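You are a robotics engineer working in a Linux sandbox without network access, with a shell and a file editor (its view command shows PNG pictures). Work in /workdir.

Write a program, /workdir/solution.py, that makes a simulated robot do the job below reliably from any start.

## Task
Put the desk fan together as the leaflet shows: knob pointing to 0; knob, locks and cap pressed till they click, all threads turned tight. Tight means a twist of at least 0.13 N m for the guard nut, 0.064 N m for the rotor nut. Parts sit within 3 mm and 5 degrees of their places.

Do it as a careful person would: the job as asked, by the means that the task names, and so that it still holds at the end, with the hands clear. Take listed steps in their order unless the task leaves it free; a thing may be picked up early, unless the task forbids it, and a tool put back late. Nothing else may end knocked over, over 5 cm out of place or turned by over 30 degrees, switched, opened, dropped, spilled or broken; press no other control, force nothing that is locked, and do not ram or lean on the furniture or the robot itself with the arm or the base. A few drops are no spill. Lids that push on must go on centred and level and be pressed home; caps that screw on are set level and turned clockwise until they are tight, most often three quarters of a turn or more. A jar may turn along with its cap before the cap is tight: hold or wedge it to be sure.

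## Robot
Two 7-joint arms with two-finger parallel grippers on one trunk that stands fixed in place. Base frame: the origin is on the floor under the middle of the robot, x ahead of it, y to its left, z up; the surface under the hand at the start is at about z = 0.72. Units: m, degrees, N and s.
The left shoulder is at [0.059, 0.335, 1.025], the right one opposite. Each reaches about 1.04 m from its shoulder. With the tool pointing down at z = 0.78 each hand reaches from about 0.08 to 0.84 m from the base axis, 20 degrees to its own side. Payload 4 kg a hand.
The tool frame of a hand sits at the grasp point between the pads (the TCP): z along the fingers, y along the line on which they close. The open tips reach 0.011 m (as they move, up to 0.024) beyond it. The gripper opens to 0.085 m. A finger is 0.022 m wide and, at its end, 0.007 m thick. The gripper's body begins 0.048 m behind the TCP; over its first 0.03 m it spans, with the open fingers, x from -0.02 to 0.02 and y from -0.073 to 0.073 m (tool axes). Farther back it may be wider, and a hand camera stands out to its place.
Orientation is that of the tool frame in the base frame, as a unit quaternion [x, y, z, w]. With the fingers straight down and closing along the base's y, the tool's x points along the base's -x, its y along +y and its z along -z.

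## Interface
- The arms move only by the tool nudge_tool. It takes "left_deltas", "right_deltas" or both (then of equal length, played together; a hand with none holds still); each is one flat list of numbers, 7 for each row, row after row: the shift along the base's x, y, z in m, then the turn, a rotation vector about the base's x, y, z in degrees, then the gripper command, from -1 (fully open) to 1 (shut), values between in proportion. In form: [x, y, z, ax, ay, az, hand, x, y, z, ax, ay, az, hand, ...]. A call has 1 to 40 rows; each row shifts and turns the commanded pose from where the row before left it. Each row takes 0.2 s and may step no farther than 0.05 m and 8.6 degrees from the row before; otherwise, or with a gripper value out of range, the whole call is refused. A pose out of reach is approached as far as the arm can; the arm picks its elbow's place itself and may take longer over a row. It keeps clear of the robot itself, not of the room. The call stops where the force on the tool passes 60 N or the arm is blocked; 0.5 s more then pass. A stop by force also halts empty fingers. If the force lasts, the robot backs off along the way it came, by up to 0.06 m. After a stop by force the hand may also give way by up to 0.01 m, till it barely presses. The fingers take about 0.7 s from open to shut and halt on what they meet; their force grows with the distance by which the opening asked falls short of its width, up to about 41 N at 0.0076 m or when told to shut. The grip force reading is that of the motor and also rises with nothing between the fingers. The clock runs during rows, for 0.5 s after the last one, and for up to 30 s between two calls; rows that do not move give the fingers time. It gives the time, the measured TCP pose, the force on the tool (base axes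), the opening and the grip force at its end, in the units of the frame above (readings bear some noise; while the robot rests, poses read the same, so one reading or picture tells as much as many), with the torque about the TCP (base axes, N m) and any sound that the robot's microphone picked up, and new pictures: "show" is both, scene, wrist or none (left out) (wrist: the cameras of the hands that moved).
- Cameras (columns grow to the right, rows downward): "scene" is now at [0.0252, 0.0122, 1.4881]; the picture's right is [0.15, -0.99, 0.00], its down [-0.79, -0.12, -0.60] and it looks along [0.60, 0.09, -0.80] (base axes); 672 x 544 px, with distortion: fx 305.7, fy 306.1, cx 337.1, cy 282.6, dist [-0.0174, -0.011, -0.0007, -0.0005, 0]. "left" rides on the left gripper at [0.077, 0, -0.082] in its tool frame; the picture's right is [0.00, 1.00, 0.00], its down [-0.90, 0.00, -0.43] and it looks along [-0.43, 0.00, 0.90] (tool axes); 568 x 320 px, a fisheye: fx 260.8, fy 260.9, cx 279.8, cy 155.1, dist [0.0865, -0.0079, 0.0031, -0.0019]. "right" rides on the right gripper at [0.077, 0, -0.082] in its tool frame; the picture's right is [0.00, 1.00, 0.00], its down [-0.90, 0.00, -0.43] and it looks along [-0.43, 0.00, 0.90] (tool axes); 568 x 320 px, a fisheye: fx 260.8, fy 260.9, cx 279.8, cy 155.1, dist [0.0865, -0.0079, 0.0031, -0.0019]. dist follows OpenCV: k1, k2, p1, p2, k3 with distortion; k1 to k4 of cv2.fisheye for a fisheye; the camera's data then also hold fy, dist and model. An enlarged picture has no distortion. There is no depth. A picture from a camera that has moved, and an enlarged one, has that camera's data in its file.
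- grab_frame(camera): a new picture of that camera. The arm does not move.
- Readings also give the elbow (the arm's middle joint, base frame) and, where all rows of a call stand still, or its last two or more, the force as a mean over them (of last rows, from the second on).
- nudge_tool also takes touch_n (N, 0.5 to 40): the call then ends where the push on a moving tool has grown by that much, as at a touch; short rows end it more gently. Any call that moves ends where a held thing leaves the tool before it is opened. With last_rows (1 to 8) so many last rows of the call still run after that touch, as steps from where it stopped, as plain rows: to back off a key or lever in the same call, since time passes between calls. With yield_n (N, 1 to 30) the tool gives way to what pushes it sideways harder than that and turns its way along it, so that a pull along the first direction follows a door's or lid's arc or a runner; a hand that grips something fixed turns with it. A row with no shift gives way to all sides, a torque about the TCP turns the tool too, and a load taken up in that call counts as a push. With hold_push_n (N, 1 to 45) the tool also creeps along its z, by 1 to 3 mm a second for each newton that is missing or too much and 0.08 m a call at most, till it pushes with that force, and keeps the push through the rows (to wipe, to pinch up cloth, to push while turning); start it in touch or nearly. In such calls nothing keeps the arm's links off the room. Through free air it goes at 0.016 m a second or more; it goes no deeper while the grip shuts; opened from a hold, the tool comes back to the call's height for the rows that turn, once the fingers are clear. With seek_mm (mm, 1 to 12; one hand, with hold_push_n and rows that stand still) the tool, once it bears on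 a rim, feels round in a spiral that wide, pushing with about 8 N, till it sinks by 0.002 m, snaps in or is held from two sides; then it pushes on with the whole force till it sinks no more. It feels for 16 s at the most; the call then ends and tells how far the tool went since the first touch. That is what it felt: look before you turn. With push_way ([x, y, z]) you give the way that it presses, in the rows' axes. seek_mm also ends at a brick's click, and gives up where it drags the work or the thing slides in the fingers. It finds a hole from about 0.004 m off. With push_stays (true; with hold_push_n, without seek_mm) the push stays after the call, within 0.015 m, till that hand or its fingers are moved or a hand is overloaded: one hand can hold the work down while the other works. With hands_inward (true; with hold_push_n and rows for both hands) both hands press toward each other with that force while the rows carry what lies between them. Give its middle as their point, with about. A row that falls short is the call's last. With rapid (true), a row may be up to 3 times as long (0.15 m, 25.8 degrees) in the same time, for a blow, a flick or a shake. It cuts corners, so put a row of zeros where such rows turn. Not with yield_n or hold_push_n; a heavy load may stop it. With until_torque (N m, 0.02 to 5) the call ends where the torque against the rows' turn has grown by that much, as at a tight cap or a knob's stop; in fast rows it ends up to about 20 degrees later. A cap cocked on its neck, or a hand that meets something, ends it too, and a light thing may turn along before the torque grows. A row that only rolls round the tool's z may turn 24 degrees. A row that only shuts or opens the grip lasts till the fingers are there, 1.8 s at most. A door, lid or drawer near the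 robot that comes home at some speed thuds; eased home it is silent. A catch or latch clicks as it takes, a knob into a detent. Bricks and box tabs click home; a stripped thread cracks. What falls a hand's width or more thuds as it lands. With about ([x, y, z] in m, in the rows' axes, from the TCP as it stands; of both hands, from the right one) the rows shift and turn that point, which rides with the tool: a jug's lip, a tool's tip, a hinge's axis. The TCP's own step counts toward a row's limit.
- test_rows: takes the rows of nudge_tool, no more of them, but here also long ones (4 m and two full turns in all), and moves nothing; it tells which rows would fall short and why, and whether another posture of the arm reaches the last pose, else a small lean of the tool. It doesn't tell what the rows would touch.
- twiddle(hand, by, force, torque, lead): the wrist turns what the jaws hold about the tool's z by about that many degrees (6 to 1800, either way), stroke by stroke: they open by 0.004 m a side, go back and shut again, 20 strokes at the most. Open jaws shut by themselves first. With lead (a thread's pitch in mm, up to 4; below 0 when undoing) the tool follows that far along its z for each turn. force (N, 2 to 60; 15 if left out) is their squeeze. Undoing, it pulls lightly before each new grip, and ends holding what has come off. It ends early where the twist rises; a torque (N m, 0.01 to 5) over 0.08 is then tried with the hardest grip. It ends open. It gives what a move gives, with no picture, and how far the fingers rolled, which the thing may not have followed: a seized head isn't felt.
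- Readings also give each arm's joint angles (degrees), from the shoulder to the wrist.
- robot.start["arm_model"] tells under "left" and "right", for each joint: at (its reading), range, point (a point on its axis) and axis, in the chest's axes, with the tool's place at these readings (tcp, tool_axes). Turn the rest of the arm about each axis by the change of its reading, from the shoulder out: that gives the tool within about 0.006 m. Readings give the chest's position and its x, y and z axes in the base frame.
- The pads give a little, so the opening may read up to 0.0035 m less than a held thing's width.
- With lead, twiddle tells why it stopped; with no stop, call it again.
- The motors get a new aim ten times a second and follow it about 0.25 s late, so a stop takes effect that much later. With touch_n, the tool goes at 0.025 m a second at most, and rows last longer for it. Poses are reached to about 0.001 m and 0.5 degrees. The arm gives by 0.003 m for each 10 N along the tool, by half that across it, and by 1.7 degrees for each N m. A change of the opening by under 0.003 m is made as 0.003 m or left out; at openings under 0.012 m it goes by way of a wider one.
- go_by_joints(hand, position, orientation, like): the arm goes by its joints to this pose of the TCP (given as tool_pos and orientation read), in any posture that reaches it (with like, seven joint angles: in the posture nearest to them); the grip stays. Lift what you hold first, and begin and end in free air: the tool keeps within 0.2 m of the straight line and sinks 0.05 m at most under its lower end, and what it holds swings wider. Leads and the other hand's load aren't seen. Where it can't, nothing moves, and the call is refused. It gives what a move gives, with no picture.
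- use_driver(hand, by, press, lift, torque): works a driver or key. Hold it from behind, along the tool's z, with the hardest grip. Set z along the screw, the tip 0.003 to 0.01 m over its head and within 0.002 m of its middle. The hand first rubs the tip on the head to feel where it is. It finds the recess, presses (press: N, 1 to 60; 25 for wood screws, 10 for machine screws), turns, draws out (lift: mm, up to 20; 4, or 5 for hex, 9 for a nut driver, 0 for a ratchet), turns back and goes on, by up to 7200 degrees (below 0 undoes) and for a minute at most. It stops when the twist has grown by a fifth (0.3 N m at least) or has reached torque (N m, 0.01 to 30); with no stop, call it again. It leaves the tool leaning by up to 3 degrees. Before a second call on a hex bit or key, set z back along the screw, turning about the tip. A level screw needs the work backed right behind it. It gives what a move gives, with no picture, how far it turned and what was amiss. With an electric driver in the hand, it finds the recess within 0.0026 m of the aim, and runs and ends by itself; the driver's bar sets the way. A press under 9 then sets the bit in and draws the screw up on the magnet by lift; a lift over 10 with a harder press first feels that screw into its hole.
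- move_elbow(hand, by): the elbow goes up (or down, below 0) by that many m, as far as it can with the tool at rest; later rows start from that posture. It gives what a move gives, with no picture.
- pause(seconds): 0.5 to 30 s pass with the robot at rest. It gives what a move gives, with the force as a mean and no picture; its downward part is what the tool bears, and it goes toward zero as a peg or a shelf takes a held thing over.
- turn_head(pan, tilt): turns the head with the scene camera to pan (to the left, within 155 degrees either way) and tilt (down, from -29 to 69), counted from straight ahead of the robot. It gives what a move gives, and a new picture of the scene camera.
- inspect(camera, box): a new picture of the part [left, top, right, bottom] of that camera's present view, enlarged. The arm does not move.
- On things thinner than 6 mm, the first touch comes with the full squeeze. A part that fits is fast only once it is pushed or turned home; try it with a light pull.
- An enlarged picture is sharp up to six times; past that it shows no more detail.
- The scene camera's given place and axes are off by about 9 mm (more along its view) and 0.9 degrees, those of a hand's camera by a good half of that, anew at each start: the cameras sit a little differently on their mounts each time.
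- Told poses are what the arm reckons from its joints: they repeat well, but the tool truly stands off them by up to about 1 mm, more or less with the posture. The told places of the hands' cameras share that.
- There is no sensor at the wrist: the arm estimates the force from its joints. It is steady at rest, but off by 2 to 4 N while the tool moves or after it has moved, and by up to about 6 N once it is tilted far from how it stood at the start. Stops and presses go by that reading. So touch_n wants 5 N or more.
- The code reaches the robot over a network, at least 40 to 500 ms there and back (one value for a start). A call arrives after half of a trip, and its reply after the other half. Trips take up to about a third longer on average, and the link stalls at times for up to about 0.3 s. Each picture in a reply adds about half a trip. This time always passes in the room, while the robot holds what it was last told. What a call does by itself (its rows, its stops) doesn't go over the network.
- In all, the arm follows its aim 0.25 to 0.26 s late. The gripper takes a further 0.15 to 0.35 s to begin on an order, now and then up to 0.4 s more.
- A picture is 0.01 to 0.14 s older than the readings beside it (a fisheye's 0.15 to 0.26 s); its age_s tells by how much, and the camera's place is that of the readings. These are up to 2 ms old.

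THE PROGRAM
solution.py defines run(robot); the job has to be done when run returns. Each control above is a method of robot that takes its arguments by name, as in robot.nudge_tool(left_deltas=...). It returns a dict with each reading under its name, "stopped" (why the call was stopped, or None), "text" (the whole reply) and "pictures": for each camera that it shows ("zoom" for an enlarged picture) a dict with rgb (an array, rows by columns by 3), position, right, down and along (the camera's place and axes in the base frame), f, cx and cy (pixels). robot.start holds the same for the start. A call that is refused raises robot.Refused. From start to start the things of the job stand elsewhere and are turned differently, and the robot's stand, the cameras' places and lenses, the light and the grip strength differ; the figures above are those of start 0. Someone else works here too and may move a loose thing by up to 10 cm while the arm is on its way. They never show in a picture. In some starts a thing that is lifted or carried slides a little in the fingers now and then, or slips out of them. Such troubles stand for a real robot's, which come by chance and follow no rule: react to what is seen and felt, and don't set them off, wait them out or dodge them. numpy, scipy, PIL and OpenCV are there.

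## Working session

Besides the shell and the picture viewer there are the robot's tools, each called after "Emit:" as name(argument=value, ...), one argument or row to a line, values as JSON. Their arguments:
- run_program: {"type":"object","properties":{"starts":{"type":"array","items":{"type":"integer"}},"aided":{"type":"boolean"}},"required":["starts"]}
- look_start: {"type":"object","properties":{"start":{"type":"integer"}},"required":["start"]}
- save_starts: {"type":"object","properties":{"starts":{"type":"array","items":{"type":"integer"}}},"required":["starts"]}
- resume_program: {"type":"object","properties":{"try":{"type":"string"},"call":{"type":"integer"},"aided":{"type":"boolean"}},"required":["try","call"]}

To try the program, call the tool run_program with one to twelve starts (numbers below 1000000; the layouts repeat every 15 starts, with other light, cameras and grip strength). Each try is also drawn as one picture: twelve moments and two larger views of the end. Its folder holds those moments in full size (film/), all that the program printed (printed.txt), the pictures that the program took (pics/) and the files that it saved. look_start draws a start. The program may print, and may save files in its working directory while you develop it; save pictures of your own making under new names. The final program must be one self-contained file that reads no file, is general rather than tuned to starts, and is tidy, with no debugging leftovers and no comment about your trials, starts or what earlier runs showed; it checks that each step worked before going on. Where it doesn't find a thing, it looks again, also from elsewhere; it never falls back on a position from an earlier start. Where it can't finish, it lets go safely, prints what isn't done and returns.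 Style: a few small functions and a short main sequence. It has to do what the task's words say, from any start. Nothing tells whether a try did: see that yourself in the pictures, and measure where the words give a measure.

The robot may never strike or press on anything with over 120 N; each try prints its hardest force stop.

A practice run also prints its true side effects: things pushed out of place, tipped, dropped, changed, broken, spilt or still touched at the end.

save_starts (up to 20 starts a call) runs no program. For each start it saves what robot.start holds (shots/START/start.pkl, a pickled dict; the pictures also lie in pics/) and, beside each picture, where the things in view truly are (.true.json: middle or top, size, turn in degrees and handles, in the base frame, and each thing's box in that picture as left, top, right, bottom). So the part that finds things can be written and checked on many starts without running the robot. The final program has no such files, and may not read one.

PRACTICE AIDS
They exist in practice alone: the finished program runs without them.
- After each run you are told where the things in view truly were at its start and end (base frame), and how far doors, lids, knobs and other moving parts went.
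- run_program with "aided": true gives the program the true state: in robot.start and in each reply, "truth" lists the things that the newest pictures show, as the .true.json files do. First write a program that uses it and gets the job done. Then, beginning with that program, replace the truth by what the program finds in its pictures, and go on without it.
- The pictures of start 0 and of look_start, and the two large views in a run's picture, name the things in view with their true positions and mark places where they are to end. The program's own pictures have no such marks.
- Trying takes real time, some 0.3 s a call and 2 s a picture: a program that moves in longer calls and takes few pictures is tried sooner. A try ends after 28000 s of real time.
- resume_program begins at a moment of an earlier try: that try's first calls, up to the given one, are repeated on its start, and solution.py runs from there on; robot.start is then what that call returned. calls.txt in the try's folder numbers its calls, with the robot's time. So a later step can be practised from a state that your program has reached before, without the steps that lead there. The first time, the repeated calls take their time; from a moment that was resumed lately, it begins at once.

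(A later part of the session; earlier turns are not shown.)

```bash
cd /workdir/dev; cat p2b_search.py p4_calib.py p5_bench.py
```

```text
def paints(view):
    """Maps of how blue, yellow, red, pale or bright each pixel is, from 0 to 1."""
    red, green, blue = cv2.split(view.light)
    blueness, yellowness, redness = ((a - b) / (a + b)
                                     for a, b in ((blue, red), (green, blue), (red, green)))
    maps = {"blue": np.clip((blueness - 0.07) / 0.07, 0, 1),
            "yellow": np.clip((yellowness - 0.09) / 0.07, 0, 1)}
    maps["table"] = np.clip((np.percentile(blueness, 30) + 0.027 - blueness) / 0.01, 0, 1)
    maps["grey"] = 1 - maps["table"]
    least = max(np.median(redness), 0) + 0.03
    maps["red"] = np.clip((redness - least) / 0.04, 0, 1) * (1 - maps["yellow"])
    maps["pale"] = np.clip((green - 90) / 40, 0, 1) * (
        1 - np.max([maps["blue"], maps["yellow"], maps["red"]], axis=0))
    span = int(np.clip(0.04 * view.focal / (view.camera[2, 3] - TABLE), 20, 150))
    blobs = cv2.morphologyEx(np.log(cv2.medianBlur(view.rgb[..., 2].copy(), 9) + np.float32(25)),
                             cv2.MORPH_TOPHAT, np.ones((span, span)))
    maps["bright"] = np.clip(blobs / 0.08, 0.6, 1) * maps["pale"]
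    return maps


def coloured(view, shape, find):
    """A find, with its score lessened as far as the colours there are not those of the shape."""
    where, score = find
    for paint, marks in shape.marks:
        points = moved(where, marks)
        shown = view.shows(points)
        if shape.part is shape:
            shown &= ~hidden(marks, moved(inv(where), view.camera[:3, 3]), shape.drums)
        if shown.any():
            score *= sample(view.paints[paint], view.project(points[shown])[None]).mean()
    return Fit(where, score)


def weakest(view, shape, where):
    """How well the faintest stretch of a shape's outline shows in a picture."""
    points, _, offsets, strengths = edge_candidates(view, shape, where, 2 * MM)
    votes = (strengths * (abs(offsets) < 1.5 * MM)).max(1)
    ways = unit(view.project(points) - view.project(moved(where, shape.middle)))
    return min(votes[ways @ way > 0.92].sum() / max((ways @ way > 0.92).sum(), 1) for way in spokes(16))


def search(view, shape, middle, reach, count=5, doubt=1, stances=None):
    """The likeliest poses of a shape that stands within reach of a point, fitted, best first."""
    step = np.clip(shape.radius / 20, 1.2 * MM, 6 * MM)
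    size = 2 * int(reach / step) + 1
    corners = np.float32([(0, 0), (1, 0), (1, 1), (0, 1)]) * (size - 1)
    shift = lambda cells: np.c_[(np.array(cells) - size // 2) * step, np.zeros(len(cells))]
    blot = np.ones((int(step * view.focal / np.linalg.norm(middle - view.camera[:3, 3])) + 1,) * 2)
    slopes = [cv2.Sobel(np.log(view.light), -1, *order, scale=1 / 8) for order in ((1, 0), (0, 1))]

    @cache
    def response(tone, sector):
        x, y = np.cos(sector * np.pi / 8), np.sin(sector * np.pi / 8)
        across, along = x * slopes[0] + y * slopes[1], x * slopes[1] - y * slopes[0]
        power = np.maximum(across @ np.float32(tone), 0) ** 2 if any(tone) else (across ** 2).sum(2)
        return cv2.dilate(power / (power + 4 * (along ** 2).sum(2) + 0.02 ** 2), blot)

    def swept(image, point):
        warp = cv2.getPerspectiveTransform(corners, np.float32(view.project(point + shift(corners))))
        return cv2.warpPerspective(image, warp, (size, size), flags=cv2.WARP_INVERSE_MAP)

    poses = [pose(middle) @ stance for stance in stances or shape.stances]
    best, which = np.zeros((size, size)), np.zeros((size, size), int)
    for index, where in enumerate(poses):
        points, along, tones = (part[::len(part) // 60 + 1]
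                                for part in visible_edges(view, shape, where, anywhere=True))
        sectors = np.round(bearing(across_edges(view, points, along)[1].T) / 22.5) % 16
        score = sum(swept(response(tuple(tone), sector), point)
                    for point, tone, sector in zip(points, tones, sectors)) / len(points)
        for paint, marks in shape.marks:
            score *= sum(swept(view.paints[paint], mark) for mark in moved(where, marks)) / len(marks)
        which[score > best], best = index, np.maximum(best, score)
    peaks = best * (best == cv2.dilate(best, np.ones((9, 9))))
    finds = []
    for row, column in zip(*np.unravel_index(np.argsort(-peaks, axis=None)[:count], peaks.shape)):
        if peaks[row, column] > 0.4 * peaks.max():
            guess = pose(shift([(column, row)])[0]) @ poses[which[row, column]]
            find = fit([view], shape, guess, (step / MM, step / MM, doubt, 0, 0, 4), starts=40)
            finds.append(coloured(view, shape, find))
    return sorted(finds, key=lambda find: -find.score)


# ---------------------------------------------------------------- calibration

SPOT = pose((0.012, -0.11, 0.028))


def solve_mount(sightings, base):
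    """The camera's mount and the base's pose that best explain where its digits were seen."""
    def misses(values):
        where = base @ SPOT @ twist([*values[6:8], 0, 0, 0, values[8]])
        errors = [inv(where) @ told @ twist(values[:6]) @ seen for told, seen in sightings]
        return np.r_[values[:6] / np.repeat([0.006, 0.01], 3),
                     np.ravel([[*error[:3, 3] / (0.4 * MM), yaw_of(error) / 0.15] for error in errors])]

    values = least_squares(misses, np.zeros(9), x_scale=MM).x
    return values[:6], base @ SPOT @ twist([*values[6:8], 0, 0, 0, values[8]]) @ inv(SPOT)


def calibrate(arm, base):
    """Finds how a hand's camera is mounted, from the digits on the base seen from many sides."""
    sightings = []
    for roll, lean, distance, aside in (
            (0, 25, 0.34, 0), (-45, 25, 0.27, 0.09), (-80, 5, 0.27, -0.09), (-135, 0, 0.28, 0),
            (0, 5, 0.27, -0.1), (0, 30, 0.27, 0.1), (0, 20, 0.27, -0.1), (135, 0, 0.28, 0),
            (80, 5, 0.27, 0.09), (45, 25, 0.27, -0.09)):
        spot = (base @ SPOT)[:3, 3]
        goal = arm.aimed(spot, distance, bearing(spot - arm.shoulder) + roll, lean) @ pose((0, aside, 0))
        goal = raised(goal, max(TABLE + 0.19 - goal[2, 3], 0))
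        eye = (inv(base) @ goal @ arm.eye)[:3, 3]
        if arm.strain(goal) > 1 or hidden(DIGITS.edges[:, :3], eye, BASE.drums).mean() > 0.3:
            continue
        arm.move(goal)
        view = arm.view(spot, 0.075 if sightings else 0.14)
        rough = (fit([view], BASE, base, (6, 6, 6, 0.5, 0.5, 1.5), base @ SPOT) if sightings
                 else search(view, BASE, base[:3, 3], 0.07, doubt=6, stances=[pose(yaw=yaw_of(base))])[0])
        seen = fit([view], DIGITS, rough.pose, (1, 1, 3, 0.5, 0.5, 1), rough.pose @ SPOT)
        if seen.score > 0.5:
            sightings.append((view.told, inv(view.camera) @ seen.pose @ SPOT))
            arm.mount, base = solve_mount(sightings, base)
    if len(sightings) < 3:
        raise Trouble(f"the {arm.side} camera does not see the base")
    log('mount', arm.side, len(sightings), arm.mount * 1000, pstr(base), np.round([(inv(base @ SPOT) @ t @ twist(arm.mount) @ s)[:3, 3] * 1000 for t, s in sightings], 1).tolist())  #DBG
    return base


# ---------------------------------------------------------------- the bench

PARTS = (REAR_GUARD, FRONT_GUARD, ROTOR, GUARD_NUT, CAP, KNOB, ROTOR_NUT, LOCK, LOCK, LOCK, LOCK)
SURE = 0.5
REACH = 0.13
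AREAS = [np.array([0.6, y, TABLE]) for y in (0.02, 0.36, -0.32)]


class Thing:
    def __init__(self, shape, where):
        self.shape, self.pose = shape, where


def gap_to_boxes(frame, boxes, points):
    local = moved(inv(frame), points)[:, None]
    return np.maximum(boxes[:, 0] - local, local - boxes[:, 1]).max(2).min(initial=1)


class Bench:
    """What is known of the table: the fan so far, the trays and the loose parts."""

    def __init__(self, robot):
        self.robot, self.arms = robot, [Arm(robot, "left"), Arm(robot, "right")]
        self.base, self.trays, self.loose, self.mounted = None, [], [], []
        self.scene_mount, self.doubts, self.misses = np.zeros(6), [], []

    def take(self, arm):
        """Gives an arm the room: the other goes aside."""
        for other in self.arms:
            if other is not arm:
                other.park()
        return arm

    def nearest(self, point):
        return min(self.arms, key=lambda arm: np.linalg.norm(point - arm.shoulder))

    def scene_views(self, points=AREAS, radius=0.27):
        """Enlarged pictures of the head's camera, with both hands out of its way."""
        self.take(None)
        lens = self.robot.turn_head(pan=0, tilt=50)["pictures"]["scene"]
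        whole = View(lens, self.scene_mount)
        return [View(zoom(self.robot, "scene", whole.project(point), radius * lens["f"]
                          / np.linalg.norm(point - lens["position"]), lens), self.scene_mount)
                for point in points]

    def floor(self, point):
        """The height of what lies under a point: the table, the floor of a tray or the base."""
        tops = [(tray, (0.118, 0.193), 0.004) for tray in self.trays]
        tops.append((self.base @ pose(BASE.middle * (1, 1, 0)), (0.075, 0.11), 0.028))
        return TABLE + max(height * (abs(moved(inv(frame), point))[:2] < half).all()
                           for frame, half, height in tops)

    def parts(self, skip=None):
        """The shapes and poses of the parts that are known, mounted or loose."""
        return ([(shape, self.base @ seat) for shape, seat in self.mounted]
                + [(thing.shape, thing.pose) for thing in self.loose if thing is not skip])

    def missing(self):
        parts = list(PARTS)
        for shape, _ in self.parts():
            parts.remove(shape.part)
        return parts

    def obstacles(self, skip=None):
        things = [(TRAY, tray) for tray in self.trays] + [(BASE, self.base), (STAND, self.base)]
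        return np.vstack([moved(where, shape.hull) for shape, where in things + self.parts(skip)])

    def back(self):
        """How far ahead the table is free: the leaflet stands behind the trays."""
        return max(moved(tray, TRAY.hull)[:, 0].max() for tray in self.trays) + 0.025

    def room(self, tool, width, points):
        """The hand's least distance from some points, the table and the leaflet."""
        boxes, corners = hand_boxes(width), hand_corners(tool, width)
        height = corners[..., 2] - TABLE
        behind = (self.back() + 0.2 * height - corners[..., 0])[height < 0.28].min(initial=1)
        near = points[(np.linalg.norm(points - moved(tool, (0, 0, -0.1)), axis=1) < 0.23)
                      & (points[:, 2] > corners[..., 2].min() - 0.02)]
        return min(gap_to_boxes(tool, boxes, near), behind, height[6:].min() - 0.008)

    def headroom(self, tool, width, points):
        """The least room that the hand has on its way up from a pose."""
        return min(self.room(raised(tool, height), width, points)
                   for height in (0, 0.012, 0.03, 0.06, 0.09, 0.12))

    def sight(self, view, shape, point, reach):
        """Where a picture shows a part near a point that is not yet known, the surest first."""
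        for other, where in [(STAND, self.base), *self.parts()]:
            view.blank(moved(where, other.hull))
        finds, eye = [], view.camera[:3, 3]
        for find in search(view, shape, np.r_[point[:2], self.floor(point)], reach, 8):
            middle, low = moved(find.pose, shape.middle), moved(find.pose, shape.hull)[:, 2].min()
            where = pose((middle - eye) * (self.floor(middle) - low) / (middle - eye)[2]) @ find.pose
            if middle[0] < self.back():
                find = fit([view], shape, where, (1, 1, 0.7, 0, 0, 1), starts=20)
                finds.append(coloured(view, shape, find))
        return sorted(finds, key=lambda find: -find.score)

    def outside(self):
        """The shape that the fan now shows from above, and its pose on the base."""
        shape, frame = BASE, pose()
        for part, seat in self.mounted:
            if part in (REAR_GUARD, FRONT_GUARD):
                shape, frame = part, seat
            elif part in (LOCK, CAP):
                shape = shape.under(part, (inv(frame) @ seat)[:3, 3])
        return shape, frame

    def find_fan(self, arm):
        """Looks at the fan from above: it may have been pushed or turned."""
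        shape, seat = self.outside()
        where = self.base @ seat
        self.take(arm).watch(moved(where, shape.middle), 0.3)
        view = arm.look(shape, where)
        seen = fit([view], shape, where, (3, 3, 0.5, 0, 0, 2))
        if seen.score < SURE:
            view = arm.view(where[:3, 3], 0.25)
            seen = search(view, shape, where[:3, 3], 0.12,
                          stances=[pose(yaw=yaw_of(where) + turn) for turn in range(-42, 43, 6)])[0]
        seen = max((fit([view], shape, seen.pose @ pose(yaw=turn), (1, 1, 0.5, 0, 0, 2), starts=12)
                    for turn in range(-32, 33, 4)), key=lambda find: find.score)
        log('fan', shape.name, pstr(seen.pose), round(seen.score, 2))  #DBG
        if seen.score > SURE:
            base = seen.pose @ inv(seat)
            self.base = pose([*base[:2, 3], TABLE], yaw_of(base))

    def overview(self, point, unsure=True):
        """Looks at the table round a point with a hand's camera, and notes the parts there.

        If unsure, a small part in a new place is noted as one that may lie any way up.
        """
        point = np.r_[point[:2], TABLE]
        arm = self.take(self.nearest(point))
        arm.watch(point, 0.37)
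        view = arm.view(point, 0.25)
        for index, tray in enumerate(self.trays):
            if apart(tray, pose(point)) < 0.15:
                seen = fit([view], TRAY, tray, (9, 9, 0.3, 0, 0, 1))
                self.trays[index] = seen.pose if seen.score > 0.4 else tray
        for thing in list(self.loose):
            if abs(thing.pose[:2, 3] - point[:2]).max() < REACH - 0.02:
                seen = fit([view], thing.shape, thing.pose, (2, 2, 0.5, 0, 0, 2), starts=40)
                thing.pose = seen.pose
                if coloured(view, thing.shape, seen).score < 0.4:
                    log('forgot', thing.shape.name, pstr(thing.pose), round(seen.score, 2))  #DBG
                    self.loose.remove(thing)
        for shape in self.missing():
            for find in self.sight(view, shape, point, REACH)[:1]:
                log('overview', shape.name, np.round(find.pose[:3, 3] * 1000).tolist(), round(float(find.score), 2))  #DBG
                if find.score > SURE:
                    self.loose.append(Thing(FALLEN.get(shape, shape) if unsure else shape, find.pose))
        return view

    def survey(self):
        """Finds the base, calibrates all cameras on it, and finds the trays and the parts."""
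        views = self.scene_views()

        def best(shape):
            return max(((find, view) for view, area in zip(views, AREAS)
                        for find in search(view, shape, area, 0.26, doubt=10)),
                       key=lambda pair: pair[0].score)

        found, view = best(BASE)
        self.base = pose([*found.pose[:2, 3], TABLE], yaw_of(found.pose))
        for arm in self.arms:
            self.base = calibrate(self.take(arm), self.base)
        self.scene_mount[:3] = (self.base - found.pose)[:3, 3] @ view.told[:3, :3]
        for view in views:
            view.camera = view.told @ twist(self.scene_mount)
        guards = [np.r_[best(guard)[0].pose[:2, 3], TABLE] for guard in (FRONT_GUARD, REAR_GUARD)]
        for guard, view in zip(guards, self.scene_views(guards, 0.4)):
            tray = search(view, TRAY, guard, 0.12, 8, doubt=3, stances=[pose(yaw=yaw) for yaw in range(0, 180, 2)])[0]
            log('tray', guard, pstr(tray.pose), tray.score)  #DBG
            self.trays.append(pose([*tray.pose[:2, 3], TABLE], yaw_of(tray.pose)))
            near = np.sign(moved(inv(tray.pose), guard)[1])
            ends = [self.overview(moved(self.trays[-1], (0, end * near, 0)), unsure=False)
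                    for end in (0.1, -0.1)]
            self.trays[-1] = fit(ends, TRAY, self.trays[-1], (5, 5, 0.3, 0, 0, 1)).pose
        log('trays', *map(pstr, self.trays), 'scene', self.scene_mount * 1000, 'missing', [s.name for s in self.missing()])  #DBG
```

```bash
cd /workdir/dev; cat p6_handle.py p6b_fallen.py
```

```text
# ---------------------------------------------------------------- picking a part up

Grip = namedtuple("Grip", "width tips headings leans shifts side", defaults=[(0, 5, -5), 0])
LEANS = (20, 10, 0, 30)
GRIPS = {
    KNOB: Grip(28, 3, range(10, 360, 20), LEANS, (0,)),
    REAR_GUARD: Grip(6.3, 33, range(0, 360, 90), (0, 10, 20), (0,), 94.5),
    GUARD_NUT: Grip(47, 3, range(0, 360, 15), (0, 10, -10, 20, 30, -20)),
    ROTOR: Grip(42, 13, range(60, 360, 90), LEANS, (0,)),
    ROTOR_NUT: Grip(28, 4, range(0, 360, 45), (0, 10, -10, 20, 30, -20)),
    FRONT_GUARD: Grip(52, 31, range(0, 360, 15), (10, 0, 20), (0,)),
    LOCK: Grip(16, 4, range(0, 360, 10), (*LEANS, 40), (0, 4, -4, 7, -7)),
    CAP: Grip(42, 2.5, range(0, 360, 15), LEANS)}
Plan = namedtuple("Plan", "cost thing arm hold width opening step seat", defaults=[None] * 7)


def holds(grip):
    """The ways to grip a part, as poses of the tool in the part's frame, each with a cost."""
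    for heading, lean, shift, side in product(grip.headings, grip.leans, grip.shifts,
                                              {grip.side, -grip.side}):
        height = grip.tips + 11 * abs(np.sin(np.radians(lean)))
        tips = pose(yaw=heading) @ tool_pose(np.array([shift, side, height]) * MM, 0, lean)
        if height - shift * np.tan(np.radians(lean)) < grip.tips + 6:
            yield (tips @ pose((0, 0, -tip_reach(grip.width * MM))),
                   0.15 * grip.leans.index(lean) + 0.1 * abs(shift))


def effort(arm, tool):
    strain = max(arm.strain(tool), arm.strain(raised(tool, 0.05)))
    return 2 * strain ** 2 + 20 * max(strain - 0.9, 0) + (arm.roll(tool) / 150) ** 2


def crowding(bench, tool, opening, points):
    return (max(0.004 - bench.headroom(tool, opening, points), 0) / 0.002) ** 2


def jinx(bench, tool):
    """The cost of a grip that is like those that have failed."""
    return sum(2 * (apart(tool, miss) < 0.03 and abs(tool[:3, 1] @ miss[:3, 1]) > 0.94)
               for miss in bench.misses)


def plan(bench, thing, step):
    """The arm, the grip and the turn on its seat with which a part moves most easily."""
    grip, points, seats = GRIPS[thing.shape], bench.obstacles(thing), step.seats()
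    starts = sorted(((cost + effort(arm, thing.pose @ hold), arm, hold)
                     for arm in bench.arms for hold, cost in holds(grip)), key=lambda start: start[0])
    best = Plan(np.inf)
    for cost, arm, hold in starts:
        if cost > best.cost:
            break
        tight = partial(crowding, bench, thing.pose @ hold, points=points)
        extra, opening = min((tight(opening) + extra, opening) for extra, gap in ((0, 14), (0.4, 8))
                             for opening in [(grip.width + gap) * MM])
        extra += tight(grip.width * MM) + jinx(bench, thing.pose @ hold)
        for seat, total in seats:
            tool = bench.base @ seat @ hold
            total += cost + extra + effort(arm, tool)
            if total < best.cost:
                total += crowding(bench, tool, (grip.width + 6) * MM, points)
                if total < best.cost:
                    best = Plan(total, thing, arm, hold, grip.width * MM, opening, step, seat)
    PLANS[id(best.hold), id(thing), id(step)] = (f'plan {thing.shape.name} cost {best.cost:.2f} {best.arm.side} open {best.opening*1000:.0f} lean {180-tilt_of(best.hold):.0f} roll {best.arm.roll(thing.pose @ best.hold):.0f} {best.arm.roll(bench.base @ best.seat @ best.hold):.0f} strain {best.arm.strain(thing.pose @ best.hold):.2f} {best.arm.strain(bench.base @ best.seat @ best.hold):.2f} room {bench.room(thing.pose @ best.hold, best.opening, points)*1000:.1f} {bench.room(bench.base @ best.seat @ best.hold, (grip.width + 6) * MM, points)*1000:.1f} seat yaw {yaw_of(best.seat):.0f}')  #DBG
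    return best


def choose(bench, steps):
    """Shares like parts out among like steps. Gives the plan for the easiest of these pairs."""
    things = [thing for thing in bench.loose if thing.shape is steps[0].shape]
    plans = [[plan(bench, thing, step) for thing in things] for step in steps]
    pairs = zip(*linear_sum_assignment([[way.cost ** 2 for way in row] for row in plans]))
    return min((plans[row][column] for row, column in pairs), key=lambda way: way.cost)


def confirm(views, shape, guess, spread):
    """A part's pose from close by, or Trouble where the pictures do not show it there."""
    seen = refit(views, shape, guess, spread, np.multiply(spread, 2.5))
    if seen.score < 0.4:
        raise Trouble(f"the {shape.name} is not where it was")
    return seen.pose


def check_hold(arm):
    """Measures the part in the hand: it may turn or slide between the fingers."""
    shape, part = arm.load.shape, arm.tool @ inv(arm.load.hold)
    grasp = pose(moved(arm.tool, (0, 0, 0.015)), heading_of(arm.tool))
    free = (1, 1, 1, 1 if shape in GRIPS and shape is not REAR_GUARD else 5, 1, 1)
    near, far = np.multiply([(0.7, 0.7, 0.5, 0.5, 1, 3), (4, 1, 4, 0.7, 5, 8)], free)
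    seen = refit([arm.look(shape, part, held=True)], shape, part, near, far, grasp)
    if seen.score < 0.45:
        raise Trouble(f"the {shape.name} does not sit well in the fingers")
    arm.load = arm.load._replace(hold=inv(seen.pose) @ arm.tool)


def viewpoint(bench, arm, tool, shape, where):
    """A free pose near another, and turned alike, from which the camera sees a shape well."""
    points, marks = bench.obstacles(), moved(where, shape.edges[::3, :3])

    def cost(goal):
        ray = unit((goal @ arm.eye)[:3, 3] - moved(where, shape.middle))
        hid = arm.unseen(goal, arm.width, arm.load, marks).mean()
        return (np.linalg.norm(goal - tool) + 0.3 * hid + 2 * max(hid - 0.5, 0)
                + 0.12 * np.linalg.norm(ray[:2]) + 0.05 * arm.strain(goal) ** 2)

    goals = [pose(moved(pose(yaw=heading_of(tool)), shift) * MM) @ tool for shift in product(
        (0, -20, -40, -70, -100, -140), (0, -40, 40, -90, 90), (0, 30, 70))]
    for goal in sorted(goals, key=cost):
        if all(bench.headroom(way, arm.opening + arm.width * bool(arm.load), points) > 0.008
               for way in arm.path(tool, goal, 0.02)[1:]) and arm.strain(goal) < 1:
            return goal
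    return tool


def pick(bench, way):
    """Looks at a part from above and between the fingers, grips it and lifts it."""
    log(PLANS.get((id(way.hold), id(way.thing), id(way.step)), f'plan turn {way.thing.shape.name} {way.cost:.1f} {way.arm.side} lean {lean_of(way.thing.pose @ way.hold):.0f} roll {way.arm.roll(way.thing.pose @ way.hold):.0f} width {way.width * 1000:.0f}'), 'at', pstr(way.thing.pose))  #DBG
    arm, thing, shape = bench.take(way.arm), way.thing, way.thing.shape
    tilt = [0.5 * (shape.radius > 0.03)] * 2
    arm.opening, bench.doubts = way.opening, [thing.pose]
    arm.travel(viewpoint(bench, arm, raised(thing.pose @ way.hold, 0.07), shape, thing.pose))
    first = arm.look(shape, thing.pose)
    thing.pose = confirm([first], shape, thing.pose, (3, 3, 1, *tilt, 4))
    goal = thing.pose @ way.hold
    arm.move(raised(goal, 0.07))
    if arm.move(raised(goal, 0.02), 5 * MM, touch_n=8) or arm.move(goal, 3 * MM, touch_n=7):
        bench.misses.append(goal)
        raise Trouble(f"something is in the way to the {shape.name}")
    second = arm.look(shape, thing.pose)
    for views in ([second], [first, second]):
        thing.pose = confirm(views, shape, thing.pose, (1, 1, 2, *tilt, 1))
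    hold = inv(thing.pose) @ arm.tool
    arm.grip(0)
    if not -3.5 * MM < arm.width - way.width < 1.2 * MM:
        bench.misses.append(goal)
        raise Trouble(f"the fingers missed the {shape.name}")
    bench.loose.remove(thing)
    arm.origin = arm.tool
    arm.load = Load(shape, hold, arm.width)
    arm.move(raised(arm.tool, 0.03), 0.01)
    check_hold(arm)
    overhang = shape.radius + 0.125 - apart(thing.pose, bench.base)
    if overhang > 0 and len(bench.mounted) > 1 and thing.pose[2, 3] < TABLE + 0.06:
        arm.move(pose([*overhang * unit((thing.pose - bench.base)[:2, 3]), 0]) @ arm.tool, 0.01)


# ---------------------------------------------------------------- setting it down

@dataclass(eq=False)
class Step:
    """A part, its seat on the fan, and the shape and pose of a landmark there.

    The heights over the seat, in mm, are those at which the part is clear of the fan, at which it
    has to find its way on, and under which it is on.
    """
    shape: Shape
    seat: np.ndarray
    clear: float
    gate: float
    rest: float
    landmark: tuple = None

    def seats(self):
        """The poses in which the part may be set down, each with a cost."""
        if self.shape is KNOB:
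            return [(self.seat @ pose(yaw=yaw), 0.6 * (yaw != 0) + abs(yaw) / 100)
                    for yaw in range(-120, 121, 20)]
        every = 90 if self.shape.period == 90 else 15
        return [(self.seat @ pose(yaw=yaw), 0) for yaw in range(0, 360, every)]


def sight_seat(bench, arm, step, seat):
    """Carries a part to where the camera sees past it to its seat. Gives the seat's pose."""
    landmark, frame = step.landmark or bench.outside()
    mark, target = bench.base @ frame, bench.base @ seat
    above = raised(target, (step.clear + 10) * MM) @ arm.load.hold
    goal = viewpoint(bench, arm, above, landmark, mark)
    arm.travel(goal, max(bench.obstacles()[:, 2].max() + 0.02 + arm.load.hold[2, 3], goal[2, 3]), 0.02)
    check_hold(arm)
    seen = fit([arm.look(landmark, mark)], landmark, mark, (2, 2, 0.7, 0, 0, 0.7),
               pose(moved(mark, landmark.middle)))
    if seen.score < 0.4:
        raise Trouble("the fan is not where it was")
    return seen.pose @ inv(mark) @ target


def lower(arm, step, target):
    """Lowers a part on its seat. Where it lands too high, it tries beside that place."""
    arm.move(raised(target, (step.clear + 10) * MM) @ arm.load.hold, 0.015)
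    for shift in ((0, 0), (0, 0), (1.2, 0), (-1.2, 0), (0, 1.2), (0, -1.2)):
        aim = pose(moved(pose(yaw=heading_of(arm.tool)), (*shift, 0)) * MM) @ target
        for height in (step.gate + 5, step.gate + 2, -2):
            touched = arm.move(raised(aim, height * MM) @ arm.load.hold, 2 * MM, touch_n=6)
            if height != step.gate + 2:
                check_hold(arm)
            if touched:
                break
        height = (arm.tool @ inv(arm.load.hold) - target)[2, 3] / MM
        log(f'landed {step.shape.name} {shift} {height:.1f} off {((arm.tool @ inv(arm.load.hold) - aim)[:2, 3] / MM).round(1)}')  #DBG
        if height < step.rest:
            return
        arm.move(raised(arm.tool, 5 * MM))
    raise Trouble(f"the {step.shape.name} does not go on")


def release(bench, arm):
    """Lets go of a part, and notes it as lying there."""
    thing = Thing(arm.load.shape, arm.tool @ inv(arm.load.hold))
    arm.load = None
    bench.loose.append(thing)
    bench.doubts = [thing.pose]
    arm.grip(arm.width + 7 * MM)
    return thing


def set_down(bench, arm, tool):
    """Lowers the hand to a pose in which its load stands on something, and lets go."""
    arm.travel(raised(tool, 0.02), step=0.02)
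    arm.move(raised(tool, -0.002), 2 * MM, touch_n=6)
    release(bench, arm)


def press(bench, shape, where):
    """Presses a part down with the shut fingertips, harder and harder, till it clicks.

    The hand gives way to the side meanwhile, so that it does not tip the fan.
    """
    top, points = moved(where, (0, 0, shape.height)), bench.obstacles()

    def cost(way):
        arm, tool = way
        return (effort(arm, tool) + (180 - tilt_of(tool)) / 40 + (apart(arm.tool, tool) > 0.1) / 2
                + crowding(bench, raised(tool, 0.005), 0, points))

    arm, tool = min(((arm, tool_pose(top, bearing(top - arm.shoulder) + roll, lean)
                      @ pose((0.01 * (lean > 0), 0, -tip_reach(0))))
                     for arm in bench.arms for roll in (0, -40, 40) for lean in LEANS), key=cost)
    bench.take(arm).travel(raised(tool, 0.02), HIGH)
    arm.grip(0)
    arm.settle(raised(tool, 0.01))
    free, clicks, sunk = arm.force, arm.clicks, np.zeros(3)
    arm.move(raised(tool, -0.004), 2 * MM, touch_n=6)
    log(f'touch {shape.name} {(arm.tool - tool)[2, 3] / MM:.1f} lean {180 - tilt_of(tool):.0f}')  #DBG
    for _ in range(24):
        push = arm.force - free
        if arm.clicks > clicks or push[2] > 51 or apart(arm.tool, tool) > 6 * MM:
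            break
        step = np.r_[0.4 * push[:2], -3 if push[2] < 40 else -2] * MM
        arm.play([[*step, 0, 0, 0], [0] * 6])
        sunk += step
    log(f'pressed {shape.name} {((arm.tool - tool)[:3, 3] / MM).round(1)} {push.round(0)} N clicks {arm.clicks - clicks}')  #DBG
    arm.play([[*-sunk / 6, 0, 0, 0]] * 6 + [[*UP * 0.008, 0, 0, 0]] * 4)
    if arm.clicks == clicks:
        raise Trouble(f"the {shape.name} does not click")
    return arm


THREADS = {GUARD_NUT: (1.5, 0.19), ROTOR_NUT: (1.0, 0.1)}


def tighten(bench, shape, where, target):
    """Spins a nut down its thread till the twist rises, then turns it home with a hard grip."""
    grip, (pitch, torque) = GRIPS[shape], THREADS[shape]
    reach = (grip.tips + 1) * MM + tip_reach(grip.width * MM)
    arm = bench.nearest(target[:3, 3])
    if apart(arm.tool, target) > 0.03 or tilt_of(arm.tool) < 177:
        tool = tool_pose(where[:3, 3] + UP * reach, bearing(target[:3, 3] - arm.shoulder))
        bench.take(arm).travel(raised(tool, 0.025))
        arm.grip((grip.width + 12) * MM)
        where = confirm([arm.look(shape, where)], shape, where, (0.7, 0.7, 4, 1, 1, 15))
        arm.move(tool_pose(where[:3, 3] + UP * reach, heading_of(tool)), 3 * MM, touch_n=7)
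    arm.settle(tool_pose([*target[:2, 3], where[2, 3] + reach], heading_of(arm.tool)))
    for _ in range(6):
        if arm.note(bench.robot.twiddle(hand=arm.side, by=1440, torque=torque, lead=pitch))["stopped"]:
            break
    arm.grip(0)
    tight = arm.play([[0, 0, 0, 0, 0, -1]] * 20, hold_push_n=12, until_torque=0.25)
    arm.grip((grip.width + 10) * MM)
    seen = confirm([arm.look(shape, target)], shape, target, (0.7, 0.7, 3, 1, 1, 15))
    log('tightened', pstr(inv(target) @ seen))  #DBG
    if (seen - target)[2, 3] > 2 * MM or "torque" not in (tight or ""):
        raise Trouble(f"the {shape.name} does not get tight")
    return arm


# ---------------------------------------------------------------- parts that have moved or fallen

def cheapest(options, surcharge):
    """The best of some options (cost, ...), with a surcharge that is slow to work out."""
    best = (np.inf,)
    for cost, *option in sorted(options, key=lambda option: option[0]):
        if cost < best[0]:
            best = min(best, (cost + surcharge(*option), *option), key=lambda option: option[0])
    return best[1:]


def tumbled(bench, view, shape, point, reach):
    """Where a picture shows a part that may lie askew, the surest first."""
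    far, finds = (3, 3, 5, 15, 15, 8) if shape.part in FALLEN else (4, 4, 10, 6, 6, 4), []
    for find in bench.sight(view, shape, point, reach)[:4]:
        where, score = coloured(view, shape, refit([view], shape, find.pose, (1, 1, 1, 0, 0, 3), far))
        whole = min(0.4 + weakest(view, shape, where), 1) if shape.part in FALLEN else 1
        finds.append(Fit(where, score * whole))
    log('tumbled', shape.name, *[(pstr(f.pose), round(float(f.score), 2)) for f in finds])  #DBG
    return sorted((find for find in finds if find.score > 0.3), key=lambda find: -find.score)


def peer(bench, drum, where):
    """A close picture of a small part, with as much of one end in it as may be."""
    middle, points = moved(where, drum.middle), bench.obstacles()
    fan = [(45, 28, 156)] + [(100, 100, 190)] * (len(bench.mounted) > 1)

    def option(arm, side, distance, roll, lean):
        ray = unit(np.r_[side, 1])
        eye = middle + distance * ray
        tool = tool_pose((0, 0, 0), bearing(eye - arm.shoulder) + roll, lean)
        tool[:3, 3] = eye - moved(tool, arm.eye[:3, 3])
        hid = (arm.unseen(tool, OPEN, None, moved(where, drum.hull[::20])).any()
               or hidden(moved(inv(bench.base), [middle]), moved(inv(bench.base), eye), fan)[0])
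        return (effort(arm, tool) + 10 * distance + 20 * hid + 8 * ray @ (tool @ arm.eye)[:3, 2]
                - 6 * abs(ray @ where[:3, 2]), arm, tool)

    sides = [(0, 0), *0.45 * spokes(8), *0.9 * spokes(12)]
    ways = product(bench.arms, sides, (0.18, 0.24, 0.3), (0, -45, 45, -90, 90), (0, 20, 40))
    arm, tool = cheapest((option(*way) for way in ways),
                         lambda _, tool: crowding(bench, raised(tool, -0.01), OPEN, points))
    arm.opening = OPEN
    bench.take(arm).travel(tool)
    return arm.look(drum, where)


def examine(bench, drum, where):
    """Notes how a small part lies, if a close look shows it near a pose. Tells whether it does."""
    for _ in range(3):
        view = peer(bench, drum, where)
        finds = tumbled(bench, view, drum, moved(where, drum.middle), 0.035)
        if not finds or finds[0].score < 0.35:
            return False
        where = finds[0].pose
        ray = unit(moved(inv(where), view.camera[:3, 3]))
        if abs(ray[2]) > 0.35:
            break
    else:
        return False
    facing = where if ray[2] < 0 else where @ drum.flip
    ring = fit([view], drum.underside, facing, (0.8, 0.8, 3, 0, 0, 0))
    thing = Thing(drum, facing if ring.score * view.unglared > drum.plain else facing @ drum.flip)
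    if tilt_of(thing.pose) < 15:
        upright = bench.sight(view, drum.part, thing.pose[:3, 3], 0.01)
        if upright and upright[0].score > SURE:
            thing = Thing(drum.part, upright[0].pose)
        elif tilt_of(thing.pose) < 6:
            thing.pose = thing.pose @ drum.flip
    log('examined', drum.name, pstr(thing.pose), f'tilt {tilt_of(thing.pose):.0f} score {finds[0].score:.2f} ring {ring.score:.2f} end {ray[2]:.2f}', thing.shape is drum.part)  #DBG
    tr(bench, None, drum, thing.pose)  #DBG
    bench.loose.append(thing)
    return True


def hunt(bench, shape):
    """Looks for a missing part: where it may have got to, where the head sees one, everywhere."""
    look = FALLEN.get(shape, shape)

    def places():
        yield from [where[:3, 3] for where in bench.doubts]
        finds = [find for view, area in zip(bench.scene_views(), AREAS)
                 for find in bench.sight(view, look, area, 0.26)]
        yield from (find.pose[:3, 3] for find in sorted(finds, key=lambda find: -find.score)[:3])
        yield from product((0.5, 0.7), (0.45, 0.25, 0.05, -0.15, -0.35))

    count = bench.missing().count(shape)
    for place in places():
        view = bench.overview(place)
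        if bench.missing().count(shape) < count:
            return
        for find in tumbled(bench, view, look, np.r_[place[:2], TABLE], REACH):
            if look is shape and find.score > SURE:
                return bench.loose.append(Thing(shape, find.pose))
            if look is not shape and examine(bench, look, find.pose):
                return
    raise Lost(f"the {shape.name} is nowhere to be seen")


def next_slope(drum, slope):
    """The slope to which a part's axis is to be turned next, the slack in it, the steepest lean.

    A stout part that is upside down is first laid on its side. A flat one would not stay there,
    and is turned on till it topples the right way.
    """
    steady = np.degrees(np.arctan2(drum.height, 2 * drum.radius))
    if slope < 135:
        return 0, 45 - steady / 2, 63
    return (90, steady / 2, 63) if steady > 20 else (79 - steady, 4, 85)


def pinches(bench, thing):
    """The ways to grip a fallen part, each with a cost and with the turn that it allows.

    A part that can't be turned where it lies is only moved, if need be by its ends.
    """
    drum, axis = thing.shape, thing.pose[:3, 2]
    middle = moved(thing.pose, drum.middle)
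    for heading, lean in product(bearing(axis) + np.arange(0, 360, 15), range(-40, 41, 10)):
        along, across, up = axis @ pose(yaw=heading)[:3, :3]
        slope = wrap(np.degrees(np.arctan2(along, up)) - 90) + 90
        aim, slack, steepest = next_slope(drum, slope)
        turn, width = min(slope - aim, steepest - lean), GRIPS[drum.part].width * MM
        short = (slope - aim - turn) / slack
        cost = 1.5 * short + abs(lean) / 50 + max(lean + turn - 63, 0) / 10 + 5 * abs(across)
        if abs(across) > 0.97:
            cost, turn, width = 8 + abs(lean) / 50, 0, drum.height
        elif abs(across) > 0.25:
            continue
        elif short > 1 or not -30 < slope < 225:
            cost, turn = 7 + abs(lean) / 50 + 5 * abs(across), 0
        for shift, lift in product((2, -4), (1.5, 5, 9)):
            tips = tool_pose(middle, heading, lean) @ at(shift * (-1 if lean > 0 else 1), 0, 4)
            low = bench.floor(middle) + (lift + 11 * abs(np.sin(np.radians(lean)))) * MM
            tips = raised(tips, max(low - tips[2, 3], 0))
            bite = -moved(inv(tips), middle)[2] / MM + 3 * abs(up)
            tool = tips @ pose((0, 0, -tip_reach(width)))
            for arm in bench.arms:
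                yield (cost + lift / 10 + 0.3 * (shift < 0) + max(2 - bite, 0) ** 2 / 4 + effort(arm, tool),
                       turn, Plan(cost, thing, arm, inv(thing.pose) @ tool, width, width + 0.012))


def free_spots(bench, arm, lean):
    """The poses with some lean in which an arm may set its load down in a tray, with costs.

    A steep hand keeps to the arm's own tray: the forearm is then too low to pass over the fan.
    """
    drum, trays = arm.load.shape, sorted(bench.trays, key=partial(apart, pose(arm.shoulder)))
    for tray, x, y in product(trays[:1 if lean > 45 else 2], np.linspace(-0.075, 0.075, 6),
                              np.linspace(-0.15, 0.15, 11)):
        spot = moved(tray, (x, y, 0.004))
        gap = min(0.117 - abs(x), 0.192 - abs(y), *[apart(where, pose(spot)) - shape.radius
                                                    for shape, where in bench.parts()]) - drum.radius
        for roll in range(-60, 61, 20):
            heading = bearing(spot - arm.shoulder) + roll
            tool = tool_pose((0, 0, 0), heading, lean)
            part = tool @ inv(arm.load.hold)
            foot = [*moved(part, drum.middle)[:2], moved(part, drum.hull)[:, 2].min()]
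            goal = pose(spot - foot) @ tool
            goal = raised(goal, max(TABLE + 0.013 - hand_corners(goal, OPEN)[6:, :, 2].min(), 0))
            yield (effort(arm, goal) + effort(arm, tool_pose(spot, heading, -20)) + (roll / 50) ** 2
                   + (max(0.05 - gap, 0) / 0.015) ** 2 + 100 * (gap < 0.003), goal)


def turn_up(bench, thing):
    """Gives a fallen part up to a quarter turn towards standing, and sets it down in a tray."""
    points = bench.obstacles(thing)

    def hindrance(_, way):
        tool = thing.pose @ way.hold
        return jinx(bench, tool) + sum(crowding(bench, tool, gap, points)
                                       for gap in (way.width, way.opening))

    turn, way = cheapest(pinches(bench, thing), hindrance)
    arm, lean = way.arm, lean_of(thing.pose @ way.hold) + turn
    pick(bench, way)
    goal, = cheapest(free_spots(bench, arm, lean),
                     lambda goal: crowding(bench, raised(goal, 0.003), way.opening, points))
    log(f'turn {turn:.0f} to lean {lean:.0f} roll {arm.roll(goal):.0f} room {bench.headroom(raised(goal, 0.005), way.opening, points) * 1000:.0f}', pstr(goal @ inv(arm.load.hold)))  #DBG
    arm.travel(arm.easy(goal[:3, 3]), step=0.02)
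    if lean > 45:
        arm.swing(raised(goal, HIGH - goal[2, 3]))
    set_down(bench, arm, goal)
    arm.rise()


def stand_up(bench, shape):
    """Sees to it that all loose parts of a shape are found and stand upright."""
    for _ in range(12):
        doubtful = [thing for thing in bench.loose if thing.shape is FALLEN.get(shape)]
        if doubtful:
            bench.loose.remove(doubtful[0])
            bench.doubts = [doubtful[0].pose]
            if examine(bench, doubtful[0].shape, doubtful[0].pose) and bench.loose[-1].shape is not shape:
                turn_up(bench, bench.loose[-1])
        elif shape in bench.missing():
            hunt(bench, shape)
        else:
            return
    raise Lost(f"the {shape.name} does not get upright")
```

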